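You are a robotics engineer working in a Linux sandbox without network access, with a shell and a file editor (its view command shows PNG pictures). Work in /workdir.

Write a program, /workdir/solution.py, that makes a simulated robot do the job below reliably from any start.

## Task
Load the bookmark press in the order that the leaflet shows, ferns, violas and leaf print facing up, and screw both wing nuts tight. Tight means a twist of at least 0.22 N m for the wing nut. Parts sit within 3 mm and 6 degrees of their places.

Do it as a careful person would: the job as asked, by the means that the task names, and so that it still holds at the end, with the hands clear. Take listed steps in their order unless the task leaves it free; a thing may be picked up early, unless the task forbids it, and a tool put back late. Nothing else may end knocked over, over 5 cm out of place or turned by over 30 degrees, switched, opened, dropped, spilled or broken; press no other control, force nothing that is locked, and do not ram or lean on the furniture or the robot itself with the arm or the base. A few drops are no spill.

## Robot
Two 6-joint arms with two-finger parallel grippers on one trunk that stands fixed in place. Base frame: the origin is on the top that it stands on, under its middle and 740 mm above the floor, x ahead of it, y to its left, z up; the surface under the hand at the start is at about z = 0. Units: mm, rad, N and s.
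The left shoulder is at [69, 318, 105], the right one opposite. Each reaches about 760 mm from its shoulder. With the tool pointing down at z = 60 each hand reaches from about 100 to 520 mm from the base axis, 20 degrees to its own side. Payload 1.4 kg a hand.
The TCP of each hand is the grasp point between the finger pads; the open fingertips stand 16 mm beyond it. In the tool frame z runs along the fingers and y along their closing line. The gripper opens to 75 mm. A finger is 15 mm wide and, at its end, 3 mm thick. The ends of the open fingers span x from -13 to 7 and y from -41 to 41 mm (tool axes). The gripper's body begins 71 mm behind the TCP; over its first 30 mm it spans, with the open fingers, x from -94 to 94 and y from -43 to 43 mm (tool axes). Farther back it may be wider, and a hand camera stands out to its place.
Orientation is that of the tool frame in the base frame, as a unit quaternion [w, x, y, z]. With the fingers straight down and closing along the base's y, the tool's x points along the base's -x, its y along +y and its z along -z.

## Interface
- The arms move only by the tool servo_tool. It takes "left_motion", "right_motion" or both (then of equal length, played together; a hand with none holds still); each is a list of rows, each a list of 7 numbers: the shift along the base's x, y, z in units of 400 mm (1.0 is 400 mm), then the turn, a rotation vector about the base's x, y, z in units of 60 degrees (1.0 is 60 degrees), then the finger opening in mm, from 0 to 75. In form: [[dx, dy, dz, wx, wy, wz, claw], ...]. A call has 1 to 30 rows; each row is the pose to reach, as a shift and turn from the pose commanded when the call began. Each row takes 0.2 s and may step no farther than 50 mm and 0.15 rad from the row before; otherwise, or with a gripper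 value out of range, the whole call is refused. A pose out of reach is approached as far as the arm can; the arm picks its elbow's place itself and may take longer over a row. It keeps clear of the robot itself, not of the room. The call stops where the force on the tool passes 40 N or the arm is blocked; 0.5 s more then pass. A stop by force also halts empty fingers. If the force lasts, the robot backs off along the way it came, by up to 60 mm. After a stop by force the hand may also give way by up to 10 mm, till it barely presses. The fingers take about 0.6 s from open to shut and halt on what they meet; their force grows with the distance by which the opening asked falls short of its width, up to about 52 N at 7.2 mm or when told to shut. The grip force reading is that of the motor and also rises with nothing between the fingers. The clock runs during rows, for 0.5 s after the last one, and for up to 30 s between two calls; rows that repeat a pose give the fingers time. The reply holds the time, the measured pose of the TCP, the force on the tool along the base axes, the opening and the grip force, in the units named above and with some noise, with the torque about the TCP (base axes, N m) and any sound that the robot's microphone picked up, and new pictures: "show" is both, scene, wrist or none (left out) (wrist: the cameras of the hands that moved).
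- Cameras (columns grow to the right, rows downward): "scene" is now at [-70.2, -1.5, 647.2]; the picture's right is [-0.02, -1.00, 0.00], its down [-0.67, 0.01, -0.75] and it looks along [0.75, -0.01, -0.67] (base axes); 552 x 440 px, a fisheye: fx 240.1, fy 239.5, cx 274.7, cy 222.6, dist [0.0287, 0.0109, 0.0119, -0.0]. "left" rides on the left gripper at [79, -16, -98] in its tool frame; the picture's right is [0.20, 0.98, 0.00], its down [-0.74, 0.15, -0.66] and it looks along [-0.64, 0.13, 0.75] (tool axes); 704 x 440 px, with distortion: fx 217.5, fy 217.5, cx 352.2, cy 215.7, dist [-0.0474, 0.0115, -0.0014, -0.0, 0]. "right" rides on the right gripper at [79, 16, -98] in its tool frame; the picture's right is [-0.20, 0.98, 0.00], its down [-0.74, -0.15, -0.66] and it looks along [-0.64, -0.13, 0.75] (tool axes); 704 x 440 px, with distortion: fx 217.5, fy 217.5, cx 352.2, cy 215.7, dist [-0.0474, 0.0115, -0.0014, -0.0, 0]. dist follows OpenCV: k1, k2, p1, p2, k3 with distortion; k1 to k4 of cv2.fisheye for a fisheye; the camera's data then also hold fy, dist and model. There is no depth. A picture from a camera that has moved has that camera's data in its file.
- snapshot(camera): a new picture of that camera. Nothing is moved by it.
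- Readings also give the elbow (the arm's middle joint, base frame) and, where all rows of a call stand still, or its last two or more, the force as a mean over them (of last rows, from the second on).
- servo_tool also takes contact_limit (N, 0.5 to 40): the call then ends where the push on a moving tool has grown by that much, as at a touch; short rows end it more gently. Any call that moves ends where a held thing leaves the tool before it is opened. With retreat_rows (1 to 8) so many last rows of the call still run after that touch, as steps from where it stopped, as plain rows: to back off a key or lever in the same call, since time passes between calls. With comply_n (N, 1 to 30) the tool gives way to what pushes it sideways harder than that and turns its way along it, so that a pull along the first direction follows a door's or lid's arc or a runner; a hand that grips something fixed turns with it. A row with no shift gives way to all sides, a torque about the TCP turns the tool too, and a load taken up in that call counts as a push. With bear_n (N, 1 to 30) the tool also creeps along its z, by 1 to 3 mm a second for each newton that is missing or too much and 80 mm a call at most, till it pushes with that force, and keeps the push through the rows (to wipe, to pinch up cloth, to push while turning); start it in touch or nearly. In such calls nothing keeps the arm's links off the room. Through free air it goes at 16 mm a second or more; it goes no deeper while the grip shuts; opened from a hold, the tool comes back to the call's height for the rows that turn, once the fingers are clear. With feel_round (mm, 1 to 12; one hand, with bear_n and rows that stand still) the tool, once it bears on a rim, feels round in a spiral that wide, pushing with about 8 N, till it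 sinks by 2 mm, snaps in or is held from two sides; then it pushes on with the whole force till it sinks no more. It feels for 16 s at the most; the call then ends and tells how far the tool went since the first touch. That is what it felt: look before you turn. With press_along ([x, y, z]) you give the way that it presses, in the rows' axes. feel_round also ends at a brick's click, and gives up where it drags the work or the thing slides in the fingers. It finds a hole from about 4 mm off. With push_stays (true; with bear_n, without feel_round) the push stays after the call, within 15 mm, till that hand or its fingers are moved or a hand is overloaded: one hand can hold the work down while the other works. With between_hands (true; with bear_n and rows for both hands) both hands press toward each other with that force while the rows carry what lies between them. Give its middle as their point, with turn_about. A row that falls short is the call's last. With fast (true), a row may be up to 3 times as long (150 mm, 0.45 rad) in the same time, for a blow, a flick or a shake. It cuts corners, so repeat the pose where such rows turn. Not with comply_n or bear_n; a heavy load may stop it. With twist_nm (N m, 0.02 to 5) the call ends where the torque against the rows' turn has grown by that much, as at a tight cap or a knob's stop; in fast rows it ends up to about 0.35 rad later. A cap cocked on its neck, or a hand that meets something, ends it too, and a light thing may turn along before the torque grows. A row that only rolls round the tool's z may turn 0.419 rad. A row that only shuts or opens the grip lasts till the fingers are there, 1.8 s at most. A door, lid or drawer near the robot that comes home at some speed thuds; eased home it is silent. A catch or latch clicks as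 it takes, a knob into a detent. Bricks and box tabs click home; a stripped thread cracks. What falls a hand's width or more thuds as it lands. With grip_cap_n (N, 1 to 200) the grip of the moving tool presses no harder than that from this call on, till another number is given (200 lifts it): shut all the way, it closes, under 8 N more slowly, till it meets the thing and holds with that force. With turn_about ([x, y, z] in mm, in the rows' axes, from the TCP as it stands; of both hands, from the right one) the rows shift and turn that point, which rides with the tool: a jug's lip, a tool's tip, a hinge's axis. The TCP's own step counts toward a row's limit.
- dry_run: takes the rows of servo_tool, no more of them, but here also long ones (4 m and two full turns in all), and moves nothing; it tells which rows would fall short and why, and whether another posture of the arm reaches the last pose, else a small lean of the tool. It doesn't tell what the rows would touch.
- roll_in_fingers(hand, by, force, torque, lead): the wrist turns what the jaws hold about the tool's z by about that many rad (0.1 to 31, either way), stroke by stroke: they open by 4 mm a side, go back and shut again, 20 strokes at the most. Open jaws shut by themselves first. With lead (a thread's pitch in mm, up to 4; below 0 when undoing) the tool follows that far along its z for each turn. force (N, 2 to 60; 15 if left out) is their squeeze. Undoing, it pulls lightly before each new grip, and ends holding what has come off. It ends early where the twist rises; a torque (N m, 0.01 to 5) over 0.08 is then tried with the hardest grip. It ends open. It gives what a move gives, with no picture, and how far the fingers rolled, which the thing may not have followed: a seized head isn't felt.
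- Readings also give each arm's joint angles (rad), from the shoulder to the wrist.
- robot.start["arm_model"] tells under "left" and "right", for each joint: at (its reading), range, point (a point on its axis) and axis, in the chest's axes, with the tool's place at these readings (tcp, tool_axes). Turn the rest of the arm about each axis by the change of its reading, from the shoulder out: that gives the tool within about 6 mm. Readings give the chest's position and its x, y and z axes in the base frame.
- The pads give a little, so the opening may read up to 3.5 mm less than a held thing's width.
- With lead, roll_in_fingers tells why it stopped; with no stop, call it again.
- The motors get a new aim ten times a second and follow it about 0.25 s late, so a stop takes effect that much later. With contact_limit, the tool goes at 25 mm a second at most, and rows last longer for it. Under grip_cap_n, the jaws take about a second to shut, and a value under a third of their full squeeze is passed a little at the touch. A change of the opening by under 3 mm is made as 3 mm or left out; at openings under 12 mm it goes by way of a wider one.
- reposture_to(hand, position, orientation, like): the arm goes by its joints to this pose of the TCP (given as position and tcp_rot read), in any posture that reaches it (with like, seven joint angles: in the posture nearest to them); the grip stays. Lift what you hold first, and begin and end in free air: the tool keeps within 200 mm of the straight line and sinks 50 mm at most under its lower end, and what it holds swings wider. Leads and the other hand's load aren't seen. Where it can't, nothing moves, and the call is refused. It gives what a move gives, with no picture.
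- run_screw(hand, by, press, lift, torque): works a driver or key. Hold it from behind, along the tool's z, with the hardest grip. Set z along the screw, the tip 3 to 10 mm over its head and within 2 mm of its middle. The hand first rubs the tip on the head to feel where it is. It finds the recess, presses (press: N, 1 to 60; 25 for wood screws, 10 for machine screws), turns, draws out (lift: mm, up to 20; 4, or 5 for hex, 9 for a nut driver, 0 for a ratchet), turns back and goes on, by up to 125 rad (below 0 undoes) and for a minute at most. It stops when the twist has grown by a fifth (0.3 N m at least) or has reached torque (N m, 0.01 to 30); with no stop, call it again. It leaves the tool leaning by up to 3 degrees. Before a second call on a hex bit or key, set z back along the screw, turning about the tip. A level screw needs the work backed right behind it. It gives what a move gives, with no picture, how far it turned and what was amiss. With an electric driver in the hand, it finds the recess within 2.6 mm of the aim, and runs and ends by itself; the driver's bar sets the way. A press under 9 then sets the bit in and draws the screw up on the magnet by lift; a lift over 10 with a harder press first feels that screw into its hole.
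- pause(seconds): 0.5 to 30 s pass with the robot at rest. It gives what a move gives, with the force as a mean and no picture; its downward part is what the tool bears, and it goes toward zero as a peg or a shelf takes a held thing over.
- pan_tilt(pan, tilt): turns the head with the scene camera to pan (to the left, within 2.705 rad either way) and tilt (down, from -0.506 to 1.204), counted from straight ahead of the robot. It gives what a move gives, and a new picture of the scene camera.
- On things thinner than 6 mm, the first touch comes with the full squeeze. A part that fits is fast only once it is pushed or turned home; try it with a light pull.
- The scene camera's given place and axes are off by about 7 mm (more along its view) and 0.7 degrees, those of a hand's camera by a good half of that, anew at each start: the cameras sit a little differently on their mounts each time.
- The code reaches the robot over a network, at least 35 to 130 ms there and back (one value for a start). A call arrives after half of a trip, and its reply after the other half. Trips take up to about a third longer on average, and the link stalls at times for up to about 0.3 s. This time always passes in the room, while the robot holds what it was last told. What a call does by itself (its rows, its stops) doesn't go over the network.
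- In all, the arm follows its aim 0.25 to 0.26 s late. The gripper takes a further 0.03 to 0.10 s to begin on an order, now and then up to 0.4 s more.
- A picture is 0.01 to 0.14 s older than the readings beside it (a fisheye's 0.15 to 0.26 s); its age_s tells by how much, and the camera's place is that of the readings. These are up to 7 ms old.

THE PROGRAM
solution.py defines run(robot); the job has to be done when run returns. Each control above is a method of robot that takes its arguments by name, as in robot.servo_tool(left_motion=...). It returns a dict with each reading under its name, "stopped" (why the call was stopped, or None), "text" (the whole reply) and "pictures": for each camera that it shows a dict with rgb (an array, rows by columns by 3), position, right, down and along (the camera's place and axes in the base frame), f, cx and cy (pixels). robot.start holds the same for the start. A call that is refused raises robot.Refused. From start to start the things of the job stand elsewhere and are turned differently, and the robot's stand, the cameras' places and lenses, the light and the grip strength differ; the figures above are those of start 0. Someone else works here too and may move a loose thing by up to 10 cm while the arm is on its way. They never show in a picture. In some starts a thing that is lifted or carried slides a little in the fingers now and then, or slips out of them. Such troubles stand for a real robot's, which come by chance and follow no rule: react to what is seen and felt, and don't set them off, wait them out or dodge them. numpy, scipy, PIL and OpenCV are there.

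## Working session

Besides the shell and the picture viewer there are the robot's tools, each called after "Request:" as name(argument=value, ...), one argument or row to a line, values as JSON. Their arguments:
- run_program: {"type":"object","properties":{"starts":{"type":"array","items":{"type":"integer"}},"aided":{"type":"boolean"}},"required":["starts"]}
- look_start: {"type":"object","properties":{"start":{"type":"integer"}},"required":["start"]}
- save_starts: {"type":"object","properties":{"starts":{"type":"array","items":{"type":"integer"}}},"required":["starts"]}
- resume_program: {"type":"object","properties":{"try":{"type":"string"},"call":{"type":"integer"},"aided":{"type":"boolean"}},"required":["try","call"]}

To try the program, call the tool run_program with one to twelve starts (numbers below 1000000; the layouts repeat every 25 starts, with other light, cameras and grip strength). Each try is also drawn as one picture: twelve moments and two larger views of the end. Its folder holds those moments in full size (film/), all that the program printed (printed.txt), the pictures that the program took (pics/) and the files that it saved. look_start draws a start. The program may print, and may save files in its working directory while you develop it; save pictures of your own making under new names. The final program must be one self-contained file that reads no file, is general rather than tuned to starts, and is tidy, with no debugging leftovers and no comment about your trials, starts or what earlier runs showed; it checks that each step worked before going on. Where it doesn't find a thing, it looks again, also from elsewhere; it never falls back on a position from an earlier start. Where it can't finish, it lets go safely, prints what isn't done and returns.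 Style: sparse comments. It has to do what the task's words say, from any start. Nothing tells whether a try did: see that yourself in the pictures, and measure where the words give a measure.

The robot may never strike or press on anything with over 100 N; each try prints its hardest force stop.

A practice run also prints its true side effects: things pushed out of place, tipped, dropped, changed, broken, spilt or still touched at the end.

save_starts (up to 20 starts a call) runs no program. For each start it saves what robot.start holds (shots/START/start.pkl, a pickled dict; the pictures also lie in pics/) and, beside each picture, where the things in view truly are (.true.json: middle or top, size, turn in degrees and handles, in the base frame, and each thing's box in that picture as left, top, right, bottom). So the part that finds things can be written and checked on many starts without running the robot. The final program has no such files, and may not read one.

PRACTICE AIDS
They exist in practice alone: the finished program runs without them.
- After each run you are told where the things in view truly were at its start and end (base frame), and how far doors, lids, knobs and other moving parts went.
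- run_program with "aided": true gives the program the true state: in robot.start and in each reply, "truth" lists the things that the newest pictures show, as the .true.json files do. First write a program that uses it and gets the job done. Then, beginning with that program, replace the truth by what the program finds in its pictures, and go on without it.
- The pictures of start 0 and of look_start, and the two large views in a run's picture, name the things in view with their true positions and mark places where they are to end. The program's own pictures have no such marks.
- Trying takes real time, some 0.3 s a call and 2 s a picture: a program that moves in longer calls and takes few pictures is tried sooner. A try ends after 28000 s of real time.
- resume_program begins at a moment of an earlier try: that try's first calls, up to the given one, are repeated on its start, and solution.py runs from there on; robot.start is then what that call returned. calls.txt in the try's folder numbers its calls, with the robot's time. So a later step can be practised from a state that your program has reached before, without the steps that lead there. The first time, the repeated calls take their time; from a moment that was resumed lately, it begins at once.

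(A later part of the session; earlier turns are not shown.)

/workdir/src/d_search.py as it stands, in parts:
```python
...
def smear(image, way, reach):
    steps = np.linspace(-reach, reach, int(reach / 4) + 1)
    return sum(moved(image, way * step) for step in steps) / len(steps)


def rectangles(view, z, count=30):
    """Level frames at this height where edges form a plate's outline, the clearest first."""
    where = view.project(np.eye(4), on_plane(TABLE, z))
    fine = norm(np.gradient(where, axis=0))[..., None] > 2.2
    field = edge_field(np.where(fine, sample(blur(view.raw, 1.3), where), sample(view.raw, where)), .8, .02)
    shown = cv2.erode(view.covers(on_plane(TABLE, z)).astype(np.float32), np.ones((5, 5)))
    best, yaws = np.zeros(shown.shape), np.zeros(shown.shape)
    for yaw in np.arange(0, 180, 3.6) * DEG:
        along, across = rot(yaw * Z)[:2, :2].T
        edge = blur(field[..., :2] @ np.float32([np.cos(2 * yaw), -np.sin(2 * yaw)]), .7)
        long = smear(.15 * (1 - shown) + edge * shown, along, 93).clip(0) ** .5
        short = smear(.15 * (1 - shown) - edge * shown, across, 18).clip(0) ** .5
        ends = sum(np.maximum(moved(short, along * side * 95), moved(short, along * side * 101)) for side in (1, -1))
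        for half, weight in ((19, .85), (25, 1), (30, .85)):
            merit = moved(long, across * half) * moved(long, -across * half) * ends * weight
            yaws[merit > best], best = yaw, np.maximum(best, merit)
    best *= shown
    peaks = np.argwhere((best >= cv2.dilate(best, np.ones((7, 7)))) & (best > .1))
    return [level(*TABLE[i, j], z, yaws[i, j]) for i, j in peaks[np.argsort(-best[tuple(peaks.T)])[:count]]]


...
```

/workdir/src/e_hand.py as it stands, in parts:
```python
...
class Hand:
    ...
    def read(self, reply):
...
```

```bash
def from_truth(job, truth, noise=1., seed=0):
    rng = np.random.default_rng(seed); rests = [t for t in truth if 'rest' in t['name']]
    for t in truth:
        n = t['name']; c = np.array(t['centre'], float); yaw = t['yaw'] * DEG; sp = FLAT; T = level(c[0], c[1], 0, yaw)
        if 'base' in n: k = 'base'
        elif 'rest' in n:
            for y in ((-72, 0, 72) if 'blotter' in n else (-32, 32)): job.add(Thing('rest', T @ turn(Z, np.pi / 2) @ shift(y=y), FLAT))
            continue
        elif 'blotter' in n or 'spacer' in n: k = n.split()[0].replace('corrugated', 'spacer'); T = T @ shift(z=c[2] + 2)
        elif n == 'wing nut board': k = 'board'
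        elif n == 'wide washer': k = 'washer'; T = T @ shift(z=c[2] + 1); sp = np.array([10, 10, .3, .5 * DEG, .5 * DEG, .1 * DEG])
        elif n == 'leaflet': k = 'leaflet'; T = T @ shift(y=-96) @ LEAFLET_LEAN; sp = np.array([10, 5, 8, .7 * DEG, 2 * DEG, DEG])
        elif n == 'press top board':
            k = 'top'; T = level(*c, yaw); sp = np.array([10, 10, 4, 6 * DEG, 3 * DEG, 3 * DEG])
            if t['tilt']:
                h = t['foot_top_z'][1] - t['foot_top_z'][0]; a = t['tilt'] * DEG
                r = min(rests, key=lambda r: norm(np.array(r['centre']) - c))['centre'] if rests else c + 1; l = apply(inv(T), r)
                ph = min(np.linspace(0, np.pi / 2, 30), key=lambda p: abs(np.sin(a) * (200 * np.cos(p) + 50 * np.sin(p)) + 12 * np.cos(a) - h))
                up = np.array([np.sign(l[0]) * np.cos(ph), np.sign(l[1]) * np.sin(ph), 0]); T = T @ pose(axes=rot(np.cross(up, Z) * a))
            T = T @ shift(z=6)
        elif n == 'wing nut' and t['tilt'] < 20: k = 'nut'; T = T @ shift(z=t['foot_top_z'][0]); sp = FLAT
        elif n == 'wing nut': k = 'nut'; T = level(c[0], c[1], 8.4, yaw) @ turn(X, np.pi / 2) @ shift(z=-10.5); sp = np.array([10, .5, 10, 3 * DEG, 6 * DEG, 10 * DEG])
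        else: continue
        d = level(*(rng.normal(size=2) * 3 * noise), 0, 0)
        th = job.add(Thing(k, d @ T, sp)); th.true = T
def all_truth(n):
    import json
    out = {}
    for c in ('scene', 'left', 'right'):
        for t in json.load(open(f'/workdir/shots/{n}/pics/000_{c}.true.json'))['things']: out[(t['name'], tuple(t['centre']))] = t
    return list(out.values())
EOF
cd dev && cat > v8.py <<'EOF'
from v3 import *
for n in range(28):
    J,v=scene(n);v.hide_balls([(0,0,z) for z in range(0,400,30)],[36]*14);L=J.all('leaflet')[0];v.hide(L.pose,box_corners((-232,-152,0),(232,170,0)))
    t0=time.time();F=long_things(v,[unplaced(k) for k in LONG_THINGS]);s=f'{n}';used=set()
    for t in J.all(*LONG_THINGS):
        m=[(f[0],i) for i,f in enumerate(F) if f[1].kind==t.kind and norm(f[2][:2,3]-t.pose[:2,3])<30 and abs(wrap(yaw_of(f[2])-yaw_of(t.pose),np.pi))<.15];used|={i for _,i in m}
        sh=v.outline(t.model,t.pose)[4]
        if m: s+=f' {t.kind[:2]}{max(m)[0]*100:.0f}'
        elif sh>.6: s+=f' {t.kind[:2]}MISS({sh:.1f})'
    print(s,'| false',*[f'{f[1].kind[:2]}{f[0]*100:.0f}'+('*' if any(norm(f[2][:2,3]-t.pose[:2,3])<60 and t.kind==f[1].kind for t in J.things) else '') for i,f in enumerate(F) if i not in used and f[0]>.2])
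print(time.time()-t0)
EOF
python3 v8.py
```

```text
0 baMISS(1.0) feMISS(1.0) spMISS(1.0) viMISS(1.0) spMISS(1.0) toMISS(0.8) | false
1 baMISS(0.9) feMISS(1.0) spMISS(0.7) viMISS(1.0) toMISS(1.0) boMISS(1.0) | false bo21
2 baMISS(1.0) spMISS(1.0) boMISS(1.0) | false
3 baMISS(1.0) spMISS(1.0) toMISS(0.7) boMISS(1.0) | false bo29
4 baMISS(1.0) feMISS(1.0) spMISS(1.0) viMISS(1.0) spMISS(1.0) boMISS(1.0) | false bo25 bo25
5 baMISS(0.9) viMISS(1.0) toMISS(0.8) boMISS(1.0) | false bo25
6 baMISS(1.0) spMISS(0.9) boMISS(1.0) | false
7 baMISS(0.9) spMISS(1.0) boMISS(1.0) | false bo23* bo21 bo24 sp30 bo21 bo30 bo27 sp29
8 baMISS(1.0) vi48 boMISS(1.0) | false bo25 bo24
9 baMISS(1.0) spMISS(0.8) viMISS(0.9) toMISS(1.0) boMISS(1.0) | false bo21 bo21
10 baMISS(0.9) feMISS(1.0) viMISS(1.0) spMISS(1.0) boMISS(0.8) | false vi36 bo25 sp24 bo22
11 baMISS(1.0) feMISS(1.0) spMISS(1.0) viMISS(1.0) spMISS(1.0) boMISS(1.0) | false bo28
12 baMISS(1.0) spMISS(1.0) boMISS(1.0) | false bo25 bo25
13 baMISS(1.0) spMISS(1.0) boMISS(1.0) | false bo23*
14 ba47 feMISS(0.9) vi81 boMISS(1.0) | false
15 baMISS(0.7) feMISS(0.6) spMISS(1.0) spMISS(0.9) toMISS(1.0) boMISS(1.0) | false
16 baMISS(1.0) feMISS(1.0) spMISS(1.0) viMISS(1.0) spMISS(1.0) | false bo26 bo27 bo26
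17 baMISS(1.0) feMISS(1.0) spMISS(1.0) viMISS(1.0) spMISS(1.0) toMISS(0.9) boMISS(1.0) | false bo23 bo24 bo23 bo22
18 baMISS(1.0) feMISS(1.0) spMISS(1.0) viMISS(1.0) spMISS(1.0) | false bo44 bo44 bo25 bo25
19 baMISS(1.0) spMISS(0.9) viMISS(0.7) boMISS(1.0) | false
20 ba55 spMISS(1.0) toMISS(1.0) boMISS(1.0) | false bo26 bo25 bo26 bo21 bo21
21 baMISS(0.9) feMISS(1.0) spMISS(1.0) viMISS(1.0) spMISS(0.7) toMISS(0.7) boMISS(1.0) | false
22 feMISS(1.0) spMISS(1.0) viMISS(1.0) spMISS(0.6) toMISS(1.0) boMISS(1.0) | false
23 baMISS(1.0) feMISS(1.0) spMISS(1.0) viMISS(1.0) spMISS(1.0) toMISS(1.0) boMISS(1.0) | false
24 baMISS(1.0) spMISS(1.0) toMISS(1.0) boMISS(1.0) | false bo24 bo20 bo23 bo23
25 baMISS(1.0) feMISS(1.0) spMISS(1.0) viMISS(1.0) spMISS(1.0) toMISS(0.6) | false
26 baMISS(0.9) feMISS(1.0) spMISS(0.9) viMISS(1.0) toMISS(1.0) boMISS(1.0) | false bo28
27 baMISS(1.0) viMISS(0.8) spMISS(0.6) boMISS(1.0) | false bo20
3.700535535812378
```

```bash
cd /workdir && python3 - <<'EOF'
f='src/d_search.py';s=open(f).read()
s=s.replace("long = smear(.15 * (1 - shown) - edge","long = smear(.15 * (1 - shown) + edge").replace("short = smear(.15 * (1 - shown) + edge","short = smear(.15 * (1 - shown) - edge");open(f,'w').write(s)
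EOF
cd dev && python3 v8.py
```

```text
0 ba55 fe59 sp58 vi62 sp30 to67 | false bo55 fe21* bo56 fe21* to24
1 ba63 fe49 sp54 vi83 toMISS(1.0) bo66 | false bo21 sp23 ba23*
2 ba61 sp42 bo57 | false bo25 bo20 vi22* vi22* bo37 bo25 bo26 bo21
3 ba62 sp71 vi55 to60 bo53 | false vi34* to28* bo24 bo28 vi32* bo26 vi20 sp21 vi34*
4 ba68 fe82 sp59 vi85 sp55 bo67 | false bo32
5 ba64 vi63 to62 bo55 | false sp21 bo25 bo23 bo25
6 ba46 sp55 to29 bo48 | false ba20* bo35* bo31 bo24 sp22 ba37*
7 ba60 sp78 vi22 bo59 | false bo21 sp23 sp26 bo22 bo23 bo25 sp25 bo23 sp25 sp25
8 ba57 sp27 vi78 bo35 | false bo21* sp32 ba21* bo42 bo42 vi31* bo31 bo30 bo28 vi26
9 ba69 fe31 sp52 vi68 to60 bo63 | false bo32 bo29 sp27 bo23 bo23 bo31
10 ba44 fe79 sp47 vi77 sp61 bo38 | false ba21* bo26 bo35* bo24 sp24 bo29
11 ba49 fe55 sp49 vi61 spMISS(1.0) bo58 | false to31 bo30 bo31
12 ba49 sp73 vi17 bo48 | false bo20 bo21
13 ba61 sp68 bo52 | false bo29 bo23 sp20 bo36* sp20 bo24 bo37* bo24* sp21 bo23
14 ba48 feMISS(0.9) sp37 vi81 bo47 | false bo24 bo27
15 ba52 fe59 sp60 vi53 sp39 to75 bo55 | false sp37 bo20 bo32 bo31
16 ba59 fe49 sp55 vi57 spMISS(1.0) to45 | false bo56 bo31 bo31 fe23* fe23* bo56 bo21 vi24*
17 ba59 fe59 sp54 vi59 spMISS(1.0) to70 bo51 | false bo45 bo46 bo31 bo45 to33* bo36 to34 bo29 bo40
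18 ba56 fe50 sp63 vi61 spMISS(1.0) | false bo63 bo23 bo21 bo39 bo26 sp21 sp20
19 ba41 sp68 vi53 bo58 | false vi26* bo36 bo41* bo25 vi23* vi24* bo22 bo25 bo22 bo32
20 ba55 sp71 vi34 to56 bo43 | false bo31 to28* bo23 to31* bo35* ba28* bo23 to31
21 ba62 fe77 sp58 vi81 spMISS(0.7) to22 bo50 | false fe26*
22 fe78 sp52 vi79 sp32 to51 bo53 | false bo21 bo21 bo22 sp27
23 ba67 fe59 sp50 vi65 spMISS(1.0) to82 bo65 | false bo29 to41* bo29 sp31 to31 bo28 to47* fe28* ba26* vi26* fe28* bo25
24 ba55 sp74 vi19 to60 bo55 | false sp27 bo24 bo25 bo39 sp28 bo26 bo23 bo34*
25 ba55 fe65 sp63 vi70 sp31 to59 | false bo58 bo20 fe32* bo23 fe38* bo58 fe22* bo21 to25 sp21
26 ba55 fe70 sp65 vi75 toMISS(1.0) bo60 | false ba26* bo24 bo40 ba26*
27 ba57 vi78 spMISS(0.6) bo58 | false bo23 bo23 bo21 bo22 bo21 bo36 vi32
4.158691167831421
```

```bash
cd /workdir && ls . src dev && wc -l src/*.py && cat src/a_geometry.py src/b_models.py
```

```text
.:
a.png
b.png
dev
maps.png
maps.py
pics
runs
shots
solution.py
src
start0
survey.py

dev:
_sol.py
all.py
b.txt
build.py
cal0.pkl
cal2.pkl
cal4.pkl
cal5.pkl
cal8.pkl
cal9.pkl
e1.py
e10.py
e2.py
e3.py
e4.py
e5.py
e6.py
e7.py
e8.py
e9.py
fb26.pkl
fb51.pkl
fb76.pkl
fr26.pkl
fr51.pkl
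fr76.pkl
grid.py
kin0.py
leaf.py
lib.py
looks.pkl
mont.py
old_plates.py
replay.py
store.pkl
t1.py
t10.py
t11.py
t12.py
t13.py
t14.py
t15.py
t16.py
t17.py
t2.py
t3.py
t4.py
t5.py
t6.py
t7.py
t8.py
t9.py
tail_log.py
v0.py
v1.py
v2.py
v3.py
v4.py
v5.py
v6.py
v7.py
v8.py
x_exp.py
x_lib.py
x_say.py
x_truth.py

src:
a_geometry.py
b_models.py
c_vision.py
d_search.py
e_hand.py
f_survey.py
g_room.py
h_watch.py
i_find.py
  175 src/a_geometry.py
  164 src/b_models.py
  196 src/c_vision.py
  183 src/d_search.py
  181 src/e_hand.py
  138 src/f_survey.py
  138 src/g_room.py
  112 src/h_watch.py
  224 src/i_find.py
 1511 total
"""Loads the bookmark press and tightens its wing nuts. Units: mm, rad, N."""
import copy
import itertools
from contextlib import suppress

import cv2
import numpy as np
from scipy.linalg import block_diag
from scipy.sparse.csgraph import dijkstra
from scipy.spatial.distance import cdist
from scipy.spatial.transform import Rotation

DEG = np.pi / 180
X, Y, Z = np.eye(3)


class Trouble(Exception):
    """A step did not work; it may be tried again."""


# ---------------------------------------------------------------- geometry

def grid(*values):
    return np.array(list(itertools.product(*values)), float).T


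def rot(vector):
    vector = np.asarray(vector, float)
    return Rotation.from_rotvec(vector.reshape(-1, 3)).as_matrix().reshape(vector.shape[:-1] + (3, 3))


def pose(position=(0, 0, 0), axes=np.eye(3)):
    position = np.asarray(position, float)
    T = np.zeros(np.broadcast_shapes(position.shape[:-1], axes.shape[:-2]) + (4, 4))
    T[..., :3, :3], T[..., :3, 3], T[..., 3, 3] = axes, position, 1
    return T


def shift(x=0., y=0., z=0.):
    return pose(np.stack(np.broadcast_arrays(x, y, z), -1))


def turn(axis, angle):
    return pose(axes=rot(np.multiply.outer(angle, axis)))


def inv(T):
    back = np.swapaxes(T[..., :3, :3], -1, -2)
    return pose(-(back @ T[..., :3, 3:])[..., 0], back)


def exp6(step):
    step = np.asarray(step, float)
    return pose(step[..., :3], rot(step[..., 3:]))


def log6(T):
    turned = Rotation.from_matrix(T[..., :3, :3].reshape(-1, 3, 3)).as_rotvec()
    return np.concatenate([T[..., :3, 3], turned.reshape(T.shape[:-2] + (3,))], -1)


def adjoint(T):
    """Carries a small step from the frame T into the frame that T is given in."""
    axes = T[:3, :3]
    return np.block([[axes, np.cross(T[:3, 3], axes.T).T], [0 * axes, axes]])


def apply(T, points):
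    return np.asarray(points, float) @ np.swapaxes(T[..., :3, :3], -1, -2) + (
        T[..., None, :3, 3] if T.ndim > 2 else T[:3, 3])


def norm(vectors):
    return np.linalg.norm(vectors, axis=-1)


def unit(vectors):
    return vectors / (norm(vectors)[..., None] + 1e-12)


def wrap(angle, period=2 * np.pi):
    return (angle + period / 2) % period - period / 2


def level(x, y, z, yaw):
    return shift(x, y, z) @ turn(Z, yaw)


def yaw_of(T):
    return np.arctan2(T[..., 1, 0], T[..., 0, 0])


def between(A, B, parts):
    turned = log6(pose(axes=B[:3, :3] @ A[:3, :3].T))[3:]
    parts = np.asarray(parts, float)[:, None]
    return pose(A[:3, 3] + parts * (B[:3, 3] - A[:3, 3]), rot(parts * turned) @ A[:3, :3])


DOWN = turn(Y, np.pi)


def downward(yaw=0., pitch=0., lean=0.):
    """Tool axes with the fingers down and the camera looking toward yaw; pitch raises the camera's side."""
    return turn(Z, yaw) @ turn(X, lean) @ turn(Y, pitch) @ DOWN


# ---------------------------------------------------------------- kinematics

SHOULDER_OUT, UPPER_ARM, FOREARM, FOREARM_BEND, WRIST_LINK = 20., 264., 252.25, .24, 74.
WRIST_TO_TCP = np.array([44., 0., 166.3])
LOWEST = np.array([-2.5, -1.536, .45, -1.536, .3, -2.059])
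HIGHEST = np.array([2.5, 2.059, 3.054, 1.536, 2.84, 2.059])
STIFFNESS = np.array([80, 80, 80, 10, 10, 10]) * 1000.


def forward(q, foot):
    """Tool poses and the points shoulder, elbow, forearm's end and wrist for joint angles q."""
    out = np.stack([np.cos(q[..., 0]), np.sin(q[..., 0]), 0 * q[..., 0]], -1)
    pitches = np.cumsum(q[..., 1:4], -1)
    points = [foot + SHOULDER_OUT * out]
    for length, pitch in zip((UPPER_ARM, FOREARM, WRIST_LINK), np.moveaxis(pitches - [0, FOREARM_BEND, 0], -1, 0)):
        points.append(points[-1] + length * (np.sin(pitch)[..., None] * out + np.cos(pitch)[..., None] * Z))
    axes = (rot(q[..., :1] * Z) @ rot(pitches[..., 2:] * Y) @ rot((q[..., 4:5] - np.pi / 2) * X)
            @ rot(q[..., 5:] * Z))
    return pose(points[-1] + axes @ WRIST_TO_TCP, axes), np.stack(points, -2)


def inverse(T, foot):
    axes = T[..., :3, :3]
    wrist = T[..., :3, 3] - axes @ WRIST_TO_TCP - foot
    heading = np.arctan2(wrist[..., 1], wrist[..., 0])
    local = rot(-heading[..., None] * Z) @ axes
    pitch = np.arctan2(local[..., 0, 2], local[..., 2, 2]) % (2 * np.pi)
    swing = np.arccos(np.clip(local[..., 1, 2], -1, 1))
    roll = np.arctan2(local[..., 1, 0], local[..., 1, 1])
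    out = norm(wrist[..., :2]) - SHOULDER_OUT - WRIST_LINK * np.sin(pitch)
    up = wrist[..., 2] - WRIST_LINK * np.cos(pitch)
    bend = np.arccos(np.clip((out ** 2 + up ** 2 - UPPER_ARM ** 2 - FOREARM ** 2) / (2 * UPPER_ARM * FOREARM), -1, 1))
    lift = np.arctan2(out, up) - np.arctan2(FOREARM * np.sin(bend), UPPER_ARM + FOREARM * np.cos(bend))
    elbow = bend + FOREARM_BEND
    return np.stack([heading, lift, elbow, pitch - lift - elbow, swing, roll], -1)


def joint_room(q):
    return np.minimum(q - LOWEST, HIGHEST - q).min(-1)


# Errors of an arm: joint zeros, place and tilt of its foot, seat of the gripper, sag at three joints, camera seat.
ERROR_SPREAD = np.r_[np.array([1, .7, .7, 2.5, 2, 3]) * DEG, 9, 4, 2.5, .5 * DEG, .7 * DEG, .7, .7, 1, [.25 * DEG] * 3,
                     [.25 * DEG] * 3, .2, .2, .2, [.25 * DEG] * 3]
SAG, PLAY = np.array([.3, .75, .55]) * DEG, .1 * DEG


def joint_errors(q, slack, errors):
    extra, sag = np.zeros(q.shape) + errors[:6], SAG + errors[17:20]
    extra[..., 0] += slack * PLAY
    extra[..., 1] += sag[0] * np.sin(q[..., 1])
    extra[..., 3] += sag[1] * np.sin(q[..., 1:4].sum(-1))
    extra[..., 4] += sag[2] * np.cos(q[..., 4])
    return extra


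def foot_error(foot, errors):
    return pose(foot + errors[6:9], rot(np.r_[errors[9:11], 0])) @ pose(-foot)


def true_tool(q, slack, foot, errors):
    return foot_error(foot, errors) @ forward(q + joint_errors(q, slack, errors), foot)[0] @ exp6(errors[11:17])


def joints_for(T, foot, errors):
    q = inverse(inv(foot_error(foot, errors)) @ T @ inv(exp6(errors[11:17])), foot)
    return q - joint_errors(q - joint_errors(q, 0, errors), 0, errors)


# ---------------------------------------------------------------- shapes of the things

PLATE = np.array([100., 25.])
STUD_X, STUD_RADIUS, STUD_TOP, HOLE_RADIUS, BASE_TOP, REST_TOP = 82., 4., 58., 4.7, 18., 16.
WASHER_RADIUS, WASHER_HOLE, WASHER_THICK, WASHER_X, WASHER_TOP, BOARD_TOP = 12., 4.5, 2., 22., 20., 8.
HUB_RADIUS, BORE_RADIUS, HUB_HEIGHT, WING_THICK, WING_WIDEST, NUT_HEIGHT = 8.3, 4.2, 10., 3., 13.5, 21.
PITCH = 1.25
WING = np.array([(8.3, 2.7), (12.3, 3.5), (18.8, 9.8), (19.9, 13.5), (18.7, 19), (16.8, 20.8), (11.6, 20.3),
                 (7.4, 10.3)])
THICKNESS = {'fern': 4., 'viola': 4., 'spacer': 4., 'top': 12.}
LEAFLET = np.array([210., 148.5])
LEAFLET_LEAN = turn(X, 63 * DEG) @ shift(y=LEAFLET[1])
TIP = 15.7
FINGER_OUTLINE = np.array([(-35.8, 0, -25), (-6.4, 0, 14.5), (4.7, 0, 15), (6.7, 2.1, TIP), (6.75, 7.3, -12.8),
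                           (6.6, 23, -50)])


def edge_rows(points, along, outward, darker=0., weight=1.):
    """Edge samples: point, direction, the way out of the face, whether the face is the darker side, weight."""
    rows = np.zeros((len(points), 11))
    rows[:, :3], rows[:, 3:6], rows[:, 6:9], rows[:, 9], rows[:, 10] = points, along, outward, darker, weight
    return rows


def segment(a, b, outward, count, **kind):
    a, b = np.asarray(a, float), np.asarray(b, float)
    return edge_rows(a + np.outer((np.arange(count) + .5) / count, b - a), unit(b - a), outward, **kind)


def ring(centre, radius, count, **kind):
    angles = np.arange(count) * 2 * np.pi / count
    out = np.c_[np.cos(angles), np.sin(angles), 0 * angles]
    return edge_rows(centre + radius * out, np.cross(Z, out), out, **kind)


def slab_edges(half, top, bottom, eye, step=5., **kind):
    rows = []
    for (normal, along, reach, length), side in itertools.product(((X, Y, *half), (Y, X, *half[::-1])), (1, -1)):
        middle, count = side * reach * normal, max(12, int(2 * length / step))
        facing = side * eye @ normal > reach + 5
        for z in (top, bottom) if facing and top - bottom > 5 else (top,):
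            rows.append(segment(middle - length * along + z * Z, middle + length * along + z * Z, side * normal,
                                count, **(dict(weight=.6) if facing else kind)))
    return rows


def cylinder_sides(centre, radius, low, high, eye, count, **kind):
    toward = (eye - centre) * [1, 1, 0]
    if norm(toward) < radius + 6:
        return []
    back = radius / norm(toward)
    normals = [back * unit(toward) + side * np.sqrt(1 - back ** 2) * np.cross(Z, unit(toward)) for side in (1, -1)]
    return [segment(centre + radius * n + low * Z, centre + radius * n + high * Z, n, count, **kind) for n in normals]


def far_half(rows, eye, share=0.):
    return rows[(rows[:, 6:9] * unit(eye - rows[:, :3])).sum(1) < share]


def plate_edges(thickness):
    def edges(eye):
        holes = [ring(side * STUD_X * X, HOLE_RADIUS, 16, darker=.6, weight=1.3) for side in (1, -1)]
        return np.vstack(slab_edges(PLATE, 0, -thickness, eye) + holes)
    return edges


def stud_edges(side, low, eye):
    centre = side * STUD_X * X
    count = int(np.clip((STUD_TOP - low) / 3, 6, 12))
    return cylinder_sides(centre, STUD_RADIUS - .2, low + 1, STUD_TOP - 1, eye, count, weight=1.3) + [
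        far_half(ring(centre + (STUD_TOP - .3) * Z, STUD_RADIUS - .3, 16, weight=1.3), eye, .1)]


def press_edges(height):
    def edges(eye):
        kind = dict(darker=.6) if height == BASE_TOP else {}
        return np.vstack(slab_edges(PLATE, height - .3, 0, eye, **kind) + stud_edges(1, height, eye)
                         + stud_edges(-1, height, eye))
    return edges


def washer_edges(eye):
    return np.vstack([ring(0 * Z, WASHER_RADIUS, 32), ring(0 * Z, WASHER_HOLE, 12, weight=.7)])


def board_edges(washers):
    def edges(eye):
        rims = [ring(side * WASHER_X * X + WASHER_TOP * Z, WASHER_RADIUS, 20) for side in washers]
        return np.vstack(slab_edges((95., 25.), BOARD_TOP, 0, eye, darker=.4) + rims)
    return edges


def nut_edges(eye):
    rows = cylinder_sides(0 * Z, HUB_RADIUS, 0, HUB_HEIGHT, eye, 6)
    for z, seen in ((0, eye[2] < 0), (HUB_HEIGHT, eye[2] > HUB_HEIGHT)):
        rim = ring(z * Z, HUB_RADIUS, 24)
        if not seen:
            rim = rim[(rim[:, 6:9] * (eye - rim[:, :3])).sum(1) > 0]
        rows += [rim, ring(z * Z, BORE_RADIUS, 14)] if seen else [rim]
    for side, (a, b) in itertools.product((1, -1), zip(WING[:-1], WING[1:])):
        a, b = np.array([side * a[0], 0, a[1]]), np.array([side * b[0], 0, b[1]])
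        outward = side * np.cross(Y, unit(b - a))
        face = np.sign(eye[1]) * (-1 if outward @ (eye - a) > 0 else 1) * WING_THICK / 2 * Y
        rows.append(segment(a + face, b + face, outward, max(2, int(norm(b - a) / 1.6))))
    rows = np.vstack(rows)
    sight = rows[:, None, :3] + np.arange(1.5, 36, 1.5)[:, None] * unit(eye - rows[:, :3])[:, None]
    return rows[~in_nut(sight, -.4).any(1)]


def in_nut(points, margin=0.):
    x, y, z = np.moveaxis(points, -1, 0)
    hub = (np.hypot(x, y) < HUB_RADIUS + margin) & (abs(z - HUB_HEIGHT / 2) < HUB_HEIGHT / 2 + margin)
    wing = abs(y) < WING_THICK / 2 + margin
    for a, b in zip(WING, np.roll(WING, -1, 0)):
        along = unit(b - a)
        wing &= (abs(x) - a[0]) * along[1] - (z - a[1]) * along[0] < margin
    return hub | wing


NUT_BODY = np.vstack([ring(z * Z, HUB_RADIUS - 1, 8)[:, :3] for z in (1, 5, 9)] + [
    np.insert(WING + inward * (WING.mean(0) - WING), 1, 0, 1) * [side, 1, 1] for side in (1, -1) for inward in (.12, .5)])


def leaflet_edges(eye):
    return np.vstack(slab_edges(LEAFLET, 0, 0, eye, step=10.))


def finger_edges(gap):
    rows = []
    for side in (1, -1):
        corners = FINGER_OUTLINE * [1, side, 1] + side * gap / 2 * Y
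        for i, (count, outward) in enumerate(((12, -X), (5, Z), (2, Z), (9, side * Y), (7, side * Y))):
            rows.append(segment(corners[i], corners[i + 1], outward, count, darker=1.))
    return lambda eye: np.vstack(rows)


def box_corners(low, high):
    return np.array(list(itertools.product(*zip(low, high))), float)


def gripper_hulls(gap):
    hulls = [box_corners((-60, -50, -105), (8, 50, -77))]
    for side in (1, -1):
        tip = np.vstack([FINGER_OUTLINE[1:5], (-27, 0, -13), (-27, 7, -13)])
        root = np.vstack([tip[3:], (7, 0, -13), (7, 24, -52), (7, 0, -70), (7, 24, -76), (-70, 0, -70), (-70, 24, -70)])
        hulls += [part * [1, side, 1] + side * gap / 2 * Y for part in (tip, root)]
    return hulls + [box_corners((-20, gap / 2 - 40, -80), (7, gap / 2 + 24, -68))]


def press_boxes(height):
    return [((-100, -25, 0), (100, 25, height))] + [((x - 4, -4, 0), (x + 4, 4, STUD_TOP)) for x in (-STUD_X, STUD_X)]


SHAPES = {kind: (plate_edges(thick), [((-100, -25, -thick), (100, 25, 0))]) for kind, thick in THICKNESS.items()}
SHAPES.update(
    base=(press_edges(BASE_TOP), press_boxes(BASE_TOP)),
    board=(board_edges(()), [((-95, -25, 0), (95, 25, BOARD_TOP))] + [
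        ((x - 4, -4, 0), (x + 4, 4, 22)) for x in (-75, -WASHER_X, WASHER_X, 75)]),
    washer=(washer_edges, [((-12, -12, -WASHER_THICK), (12, 12, 0))]),
    nut=(nut_edges, [((-8, -8, 0), (8, 8, HUB_HEIGHT)), ((-20, -1.5, 4), (20, 1.5, NUT_HEIGHT))]),
    leaflet=(leaflet_edges, [((-218, -155, -150), (218, 156, 8))]),
    rest=(None, [((-70, -38, 0), (70, 38, 3.5))] + [((x - 4, -38, 0), (x + 4, 38, REST_TOP)) for x in (-50, 50)]))
```

```bash
cd /workdir && cat src/c_vision.py
```

```text
# ---------------------------------------------------------------- pictures

def sample(image, where):
    flat = where.reshape(-1, 2).astype(np.float32)
    padded = np.pad(flat, ((0, -len(flat) % 512), (0, 0))).reshape(-1, 512, 2)
    if not len(flat):
        return np.zeros(where.shape[:-1] + image.shape[2:], image.dtype)
    values = cv2.remap(image, padded, None, cv2.INTER_LINEAR, borderMode=cv2.BORDER_REPLICATE)
    return values.reshape((-1,) + image.shape[2:])[:len(flat)].reshape(where.shape[:-1] + image.shape[2:])


def blur(image, sigma):
    return cv2.GaussianBlur(image, (0, 0), sigma)


def edge_field(rgb, sigma=1., floor=.03):
    """Per pixel: the doubled-angle direction of the colour edge and the brightness gradient, both saturating."""
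    logs = blur(np.log(rgb + 25), sigma)
    grey = logs.mean(2, keepdims=True)
    mixed = grey + 2 * (logs - grey)
    gx, gy = (cv2.Sobel(mixed, cv2.CV_32F, *d) / 8 for d in ((1, 0), (0, 1)))
    power = (gx * gx + gy * gy).sum(2)
    scale = 1 / (power + max(floor ** 2, 6 * np.median(power)))
    return np.dstack([(gx * gx - gy * gy).sum(2) * scale, 2 * (gx * gy).sum(2) * scale,
                      gx.mean(2) * np.sqrt(3 * scale), gy.mean(2) * np.sqrt(3 * scale)]).astype(np.float32)


def agreement(field, normals, darker):
    nx, ny = normals[..., 0], normals[..., 1]
    along = field[..., 0] * (nx * nx - ny * ny) + field[..., 1] * 2 * nx * ny
    return along + darker * np.minimum(field[..., 2] * nx + field[..., 3] * ny, 0) * 1.5


class View:
    """One picture, the pose of its camera and the part of it that is not hidden."""

    def __init__(self, picture, camera=None):
        self.lens = picture
        self.raw = picture['rgb'].astype(np.float32)
        self.rgb = blur(self.raw, .6)
        u, _, v = np.linalg.svd(np.c_[picture['right'], picture['down'], picture['along']])
        self.camera = pose(picture['position'], u @ v) if camera is None else camera
        self.open = np.pad(np.ones(np.subtract(self.raw.shape[:2], 6), np.float32), 3)
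        self.fields, self.table = {}, None
        self.reach = 1150 if picture['model'] == 'fisheye' else 560

    def pixels(self, local):
        lens, k = self.lens, self.lens['dist']
        if lens['model'] == 'fisheye':
            across = norm(local[..., :2]) + 1e-9
            a = np.minimum(np.arctan2(across, local[..., 2]), 1.6)
            scale = a * (1 + k[0] * a ** 2 + k[1] * a ** 4 + k[2] * a ** 6 + k[3] * a ** 8) / across
            x, y = local[..., 0] * scale, local[..., 1] * scale
        else:
            u, v = (local[..., i] / np.maximum(local[..., 2], 1) for i in (0, 1))
            r2 = np.minimum(u * u + v * v, 6)
            scale = 1 + k[0] * r2 + k[1] * r2 ** 2 + k[4] * r2 ** 3
            x = u * scale + 2 * k[2] * u * v + k[3] * (r2 + 2 * u * u)
            y = v * scale + k[2] * (r2 + 2 * v * v) + 2 * k[3] * u * v
        return np.clip(np.stack([lens['cx'] + lens['f'] * x, lens['cy'] + lens['fy'] * y], -1), -5000, 5000)

    def project(self, T, points):
        return self.pixels(apply(inv(self.camera) @ T, points))

    def covers(self, points, share=1., hidden=False):
        """Which points are near enough to be made out and, unless hidden ones count, in plain sight."""
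        local = apply(inv(self.camera), points)
        near = (local[..., 2] > 20) & (norm(local) < share * self.reach)
        return near if hidden else near & (sample(self.open, self.pixels(local)) > .99)

    def hide(self, T, corners, margin=2):
        local = apply(inv(self.camera) @ T, corners)
        local = (local[:, None] + np.linspace(0, 1, 7)[:, None, None, None] * (local - local[:, None])).reshape(-1, 3)
        local = local[local[:, 2] > 5]
        if len(local) > 2:
            hull = cv2.convexHull(self.pixels(local).round().astype(np.int32))
            cv2.fillConvexPoly(self.open, hull, 0)
            cv2.polylines(self.open, [hull], True, 0, 2 * margin + 1)

    def hide_balls(self, centres, radii):
        local = apply(inv(self.camera), centres)
        ways = unit(box_corners((-1, -1, -1), (1, 1, 1)))
        ways = np.vstack([ways, np.eye(3), -np.eye(3)])
        for centre, radius in zip(local, radii):
            if centre[2] > radius:
                cv2.fillConvexPoly(self.open, cv2.convexHull(self.pixels(centre + radius * ways).astype(np.int32)), 0)

    def field(self, sigma):
        if sigma not in self.fields:
            self.fields[sigma] = blur(self.field(0), sigma) if sigma else edge_field(self.raw)
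        return self.fields[sigma]

    def eye(self, T):
        return apply(inv(T), self.camera[:3, 3])

    def outline(self, model, T):
        """The model's visible edge samples, with pixels, outward normals and their motion with the pose."""
        rows = model(self.eye(T))
        where = self.project(T, rows[:, :3])
        shown = sample(self.open, where) > .99
        share = rows[shown, 10].sum() / rows[:, 10].sum()
        rows, where = rows[shown], where[shown]
        slope = np.stack([self.project(T, rows[:, :3] + .01 * axis) - where for axis in (X, Y, Z)], -1) / .01
        along = unit((slope @ rows[:, 3:6, None])[..., 0])
        normals = along[:, ::-1] * [1, -1]
        normals *= np.where((normals * (slope @ rows[:, 6:9, None])[..., 0]).sum(1) < 0, -1, 1)[:, None]
        motion = np.concatenate([slope, np.cross(rows[:, None, :3], slope)], -1)
        return rows, where, normals, motion, share

    def nearest_edges(self, where, normals, darker, reach):
        steps = np.arange(-reach - 1, reach + 1.01, .5)
        line = where[:, None] + steps[:, None] * normals[:, None]
        aside = (normals[:, ::-1] * [1, -1])[:, None]
        profile = sum(sample(self.rgb, line + k * aside) for k in (-.8, 0, .8)) / 3
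        change = profile[:, 2:] - profile[:, :-2]
        grey = change.mean(2, keepdims=True)
        size = norm(grey + 1.5 * (change - grey))
        size *= np.where(grey[..., 0] < 0, 1 - darker[:, None], 1)
        contrast = (size / (profile[:, 1:-1].mean(2) + 30))[:, 1:-1]
        peak = (size[:, 1:-1] >= size[:, 2:]) & (size[:, 1:-1] > size[:, :-2])
        merit = peak * contrast / (contrast + .12) * np.exp(-.5 * (steps[2:-2] / (.6 * reach)) ** 2)
        i, k = np.arange(len(where)), merit.argmax(1)
        a, b, c = size[i, k], size[i, k + 1], size[i, k + 2]
        offsets = steps[k + 2] + np.clip(.25 * (a - c) / np.minimum(a - 2 * b + c, -1e-6), -.25, .25)
        return offsets, peak[i, k] * contrast[i, k] ** 2 / (contrast[i, k] ** 2 + .05 ** 2)


class Fit:
    def __init__(self, pose, information, score, share):
        self.pose, self.information, self.score, self.share = pose, information, score, share


def covariance(spread):
    spread = np.asarray(spread, float)
    return np.diag(spread ** 2) if spread.ndim == 1 else spread


def refine(view, model, T, expected, spread, reaches=(3, 2, 2, 1.5, 1.5)):
    stiffness = np.linalg.inv(covariance(spread))
    for reach in reaches:
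        rows, where, normals, motion, share = view.outline(model, T)
        if len(rows) < 8:
            return Fit(T, np.zeros((6, 6)), 0., 0.)
        offsets, strength = view.nearest_edges(where, normals, rows[:, 9], reach)
        slope = (normals[:, None] @ motion)[:, 0]
        astray, step = log6(inv(expected) @ T), np.zeros(6)
        for _ in range(4):
            weights = rows[:, 10] * strength / (1 + ((offsets - slope @ step) / (reach / 3)) ** 2) / .8 ** 2
            information = slope.T @ (weights[:, None] * slope)
            step = np.linalg.solve(information + stiffness, slope.T @ (weights * offsets) - stiffness @ astray)
        T = T @ exp6(step)
    hits = np.clip(agreement(sample(view.field(0), where), normals, rows[:, 9]), 0, 1) ** .5
    hits *= strength * np.exp(-.5 * ((offsets - slope @ step) / .8) ** 2)
    return Fit(T, information, np.average(hits, weights=rows[:, 10]), share)


def rough_poses(view, model, T, spread, count=1500, modes=5):
    """Poses within the spread whose outlines lie best on the picture's edges."""
    rows, where, normals, motion, _ = view.outline(model, T)
    if len(rows) < 8:
        return [T]
    random = np.random.default_rng(0)
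    root = np.linalg.cholesky(covariance(spread))
    keep = slice(None, None, max(1, len(rows) // 70))
    rows, where, normals, motion = rows[keep], where[keep], normals[keep], motion[keep] @ root
    across = (normals[:, None] @ motion)[:, 0]
    metric = across.T @ across / len(across)
    sizes, ways = np.linalg.eigh(metric)
    tries = np.r_[np.zeros((1, 6)), 1.2 * random.normal(size=(count, 6))]
    for sigma in (3, 2, 1.3, .8):
        if sigma > .8 and sizes.sum() < (sigma / 2) ** 2:
            continue
        moved = where + np.einsum('nij,kj->kni', motion, tries)
        merit = agreement(sample(view.field(sigma), moved), normals, rows[:, 9]) * sample(view.open, moved)
        merit = np.average(merit, 1, rows[:, 10]) - .004 * (tries ** 2).sum(1)
        best, order = [], tries[np.argsort(-merit)[:300]]
        while len(order) and len(best) < 2 * modes:
            best.append(order[0])
            order = order[(((order - order[0]) @ metric) * (order - order[0])).sum(1) > (.8 * sigma) ** 2]
        jitter = random.normal(size=(count // 2, 6)) * np.minimum(.4 * sigma / np.sqrt(abs(sizes) + 1e-9), .5)
        tries = np.r_[best, np.resize(best, jitter.shape) + jitter @ ways.T]
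    return [T @ exp6(root @ step) for step in best[:modes]]


def locate(view, model, expected, spread):
    """The pose near the expected one at which the model's edges best meet those in the picture."""
    stiffness = np.linalg.inv(covariance(spread))

    def merit(fit):
        astray = log6(inv(expected) @ fit.pose)
        return fit.score * min(1., fit.share / .3) - .003 * astray @ stiffness @ astray

    fits = [refine(view, model, T, expected, spread, (4, 3, 2)) for T in rough_poses(view, model, expected, spread)]
    return refine(view, model, max(fits, key=merit).pose, expected, spread, (2, 1.5, 1.5))
```

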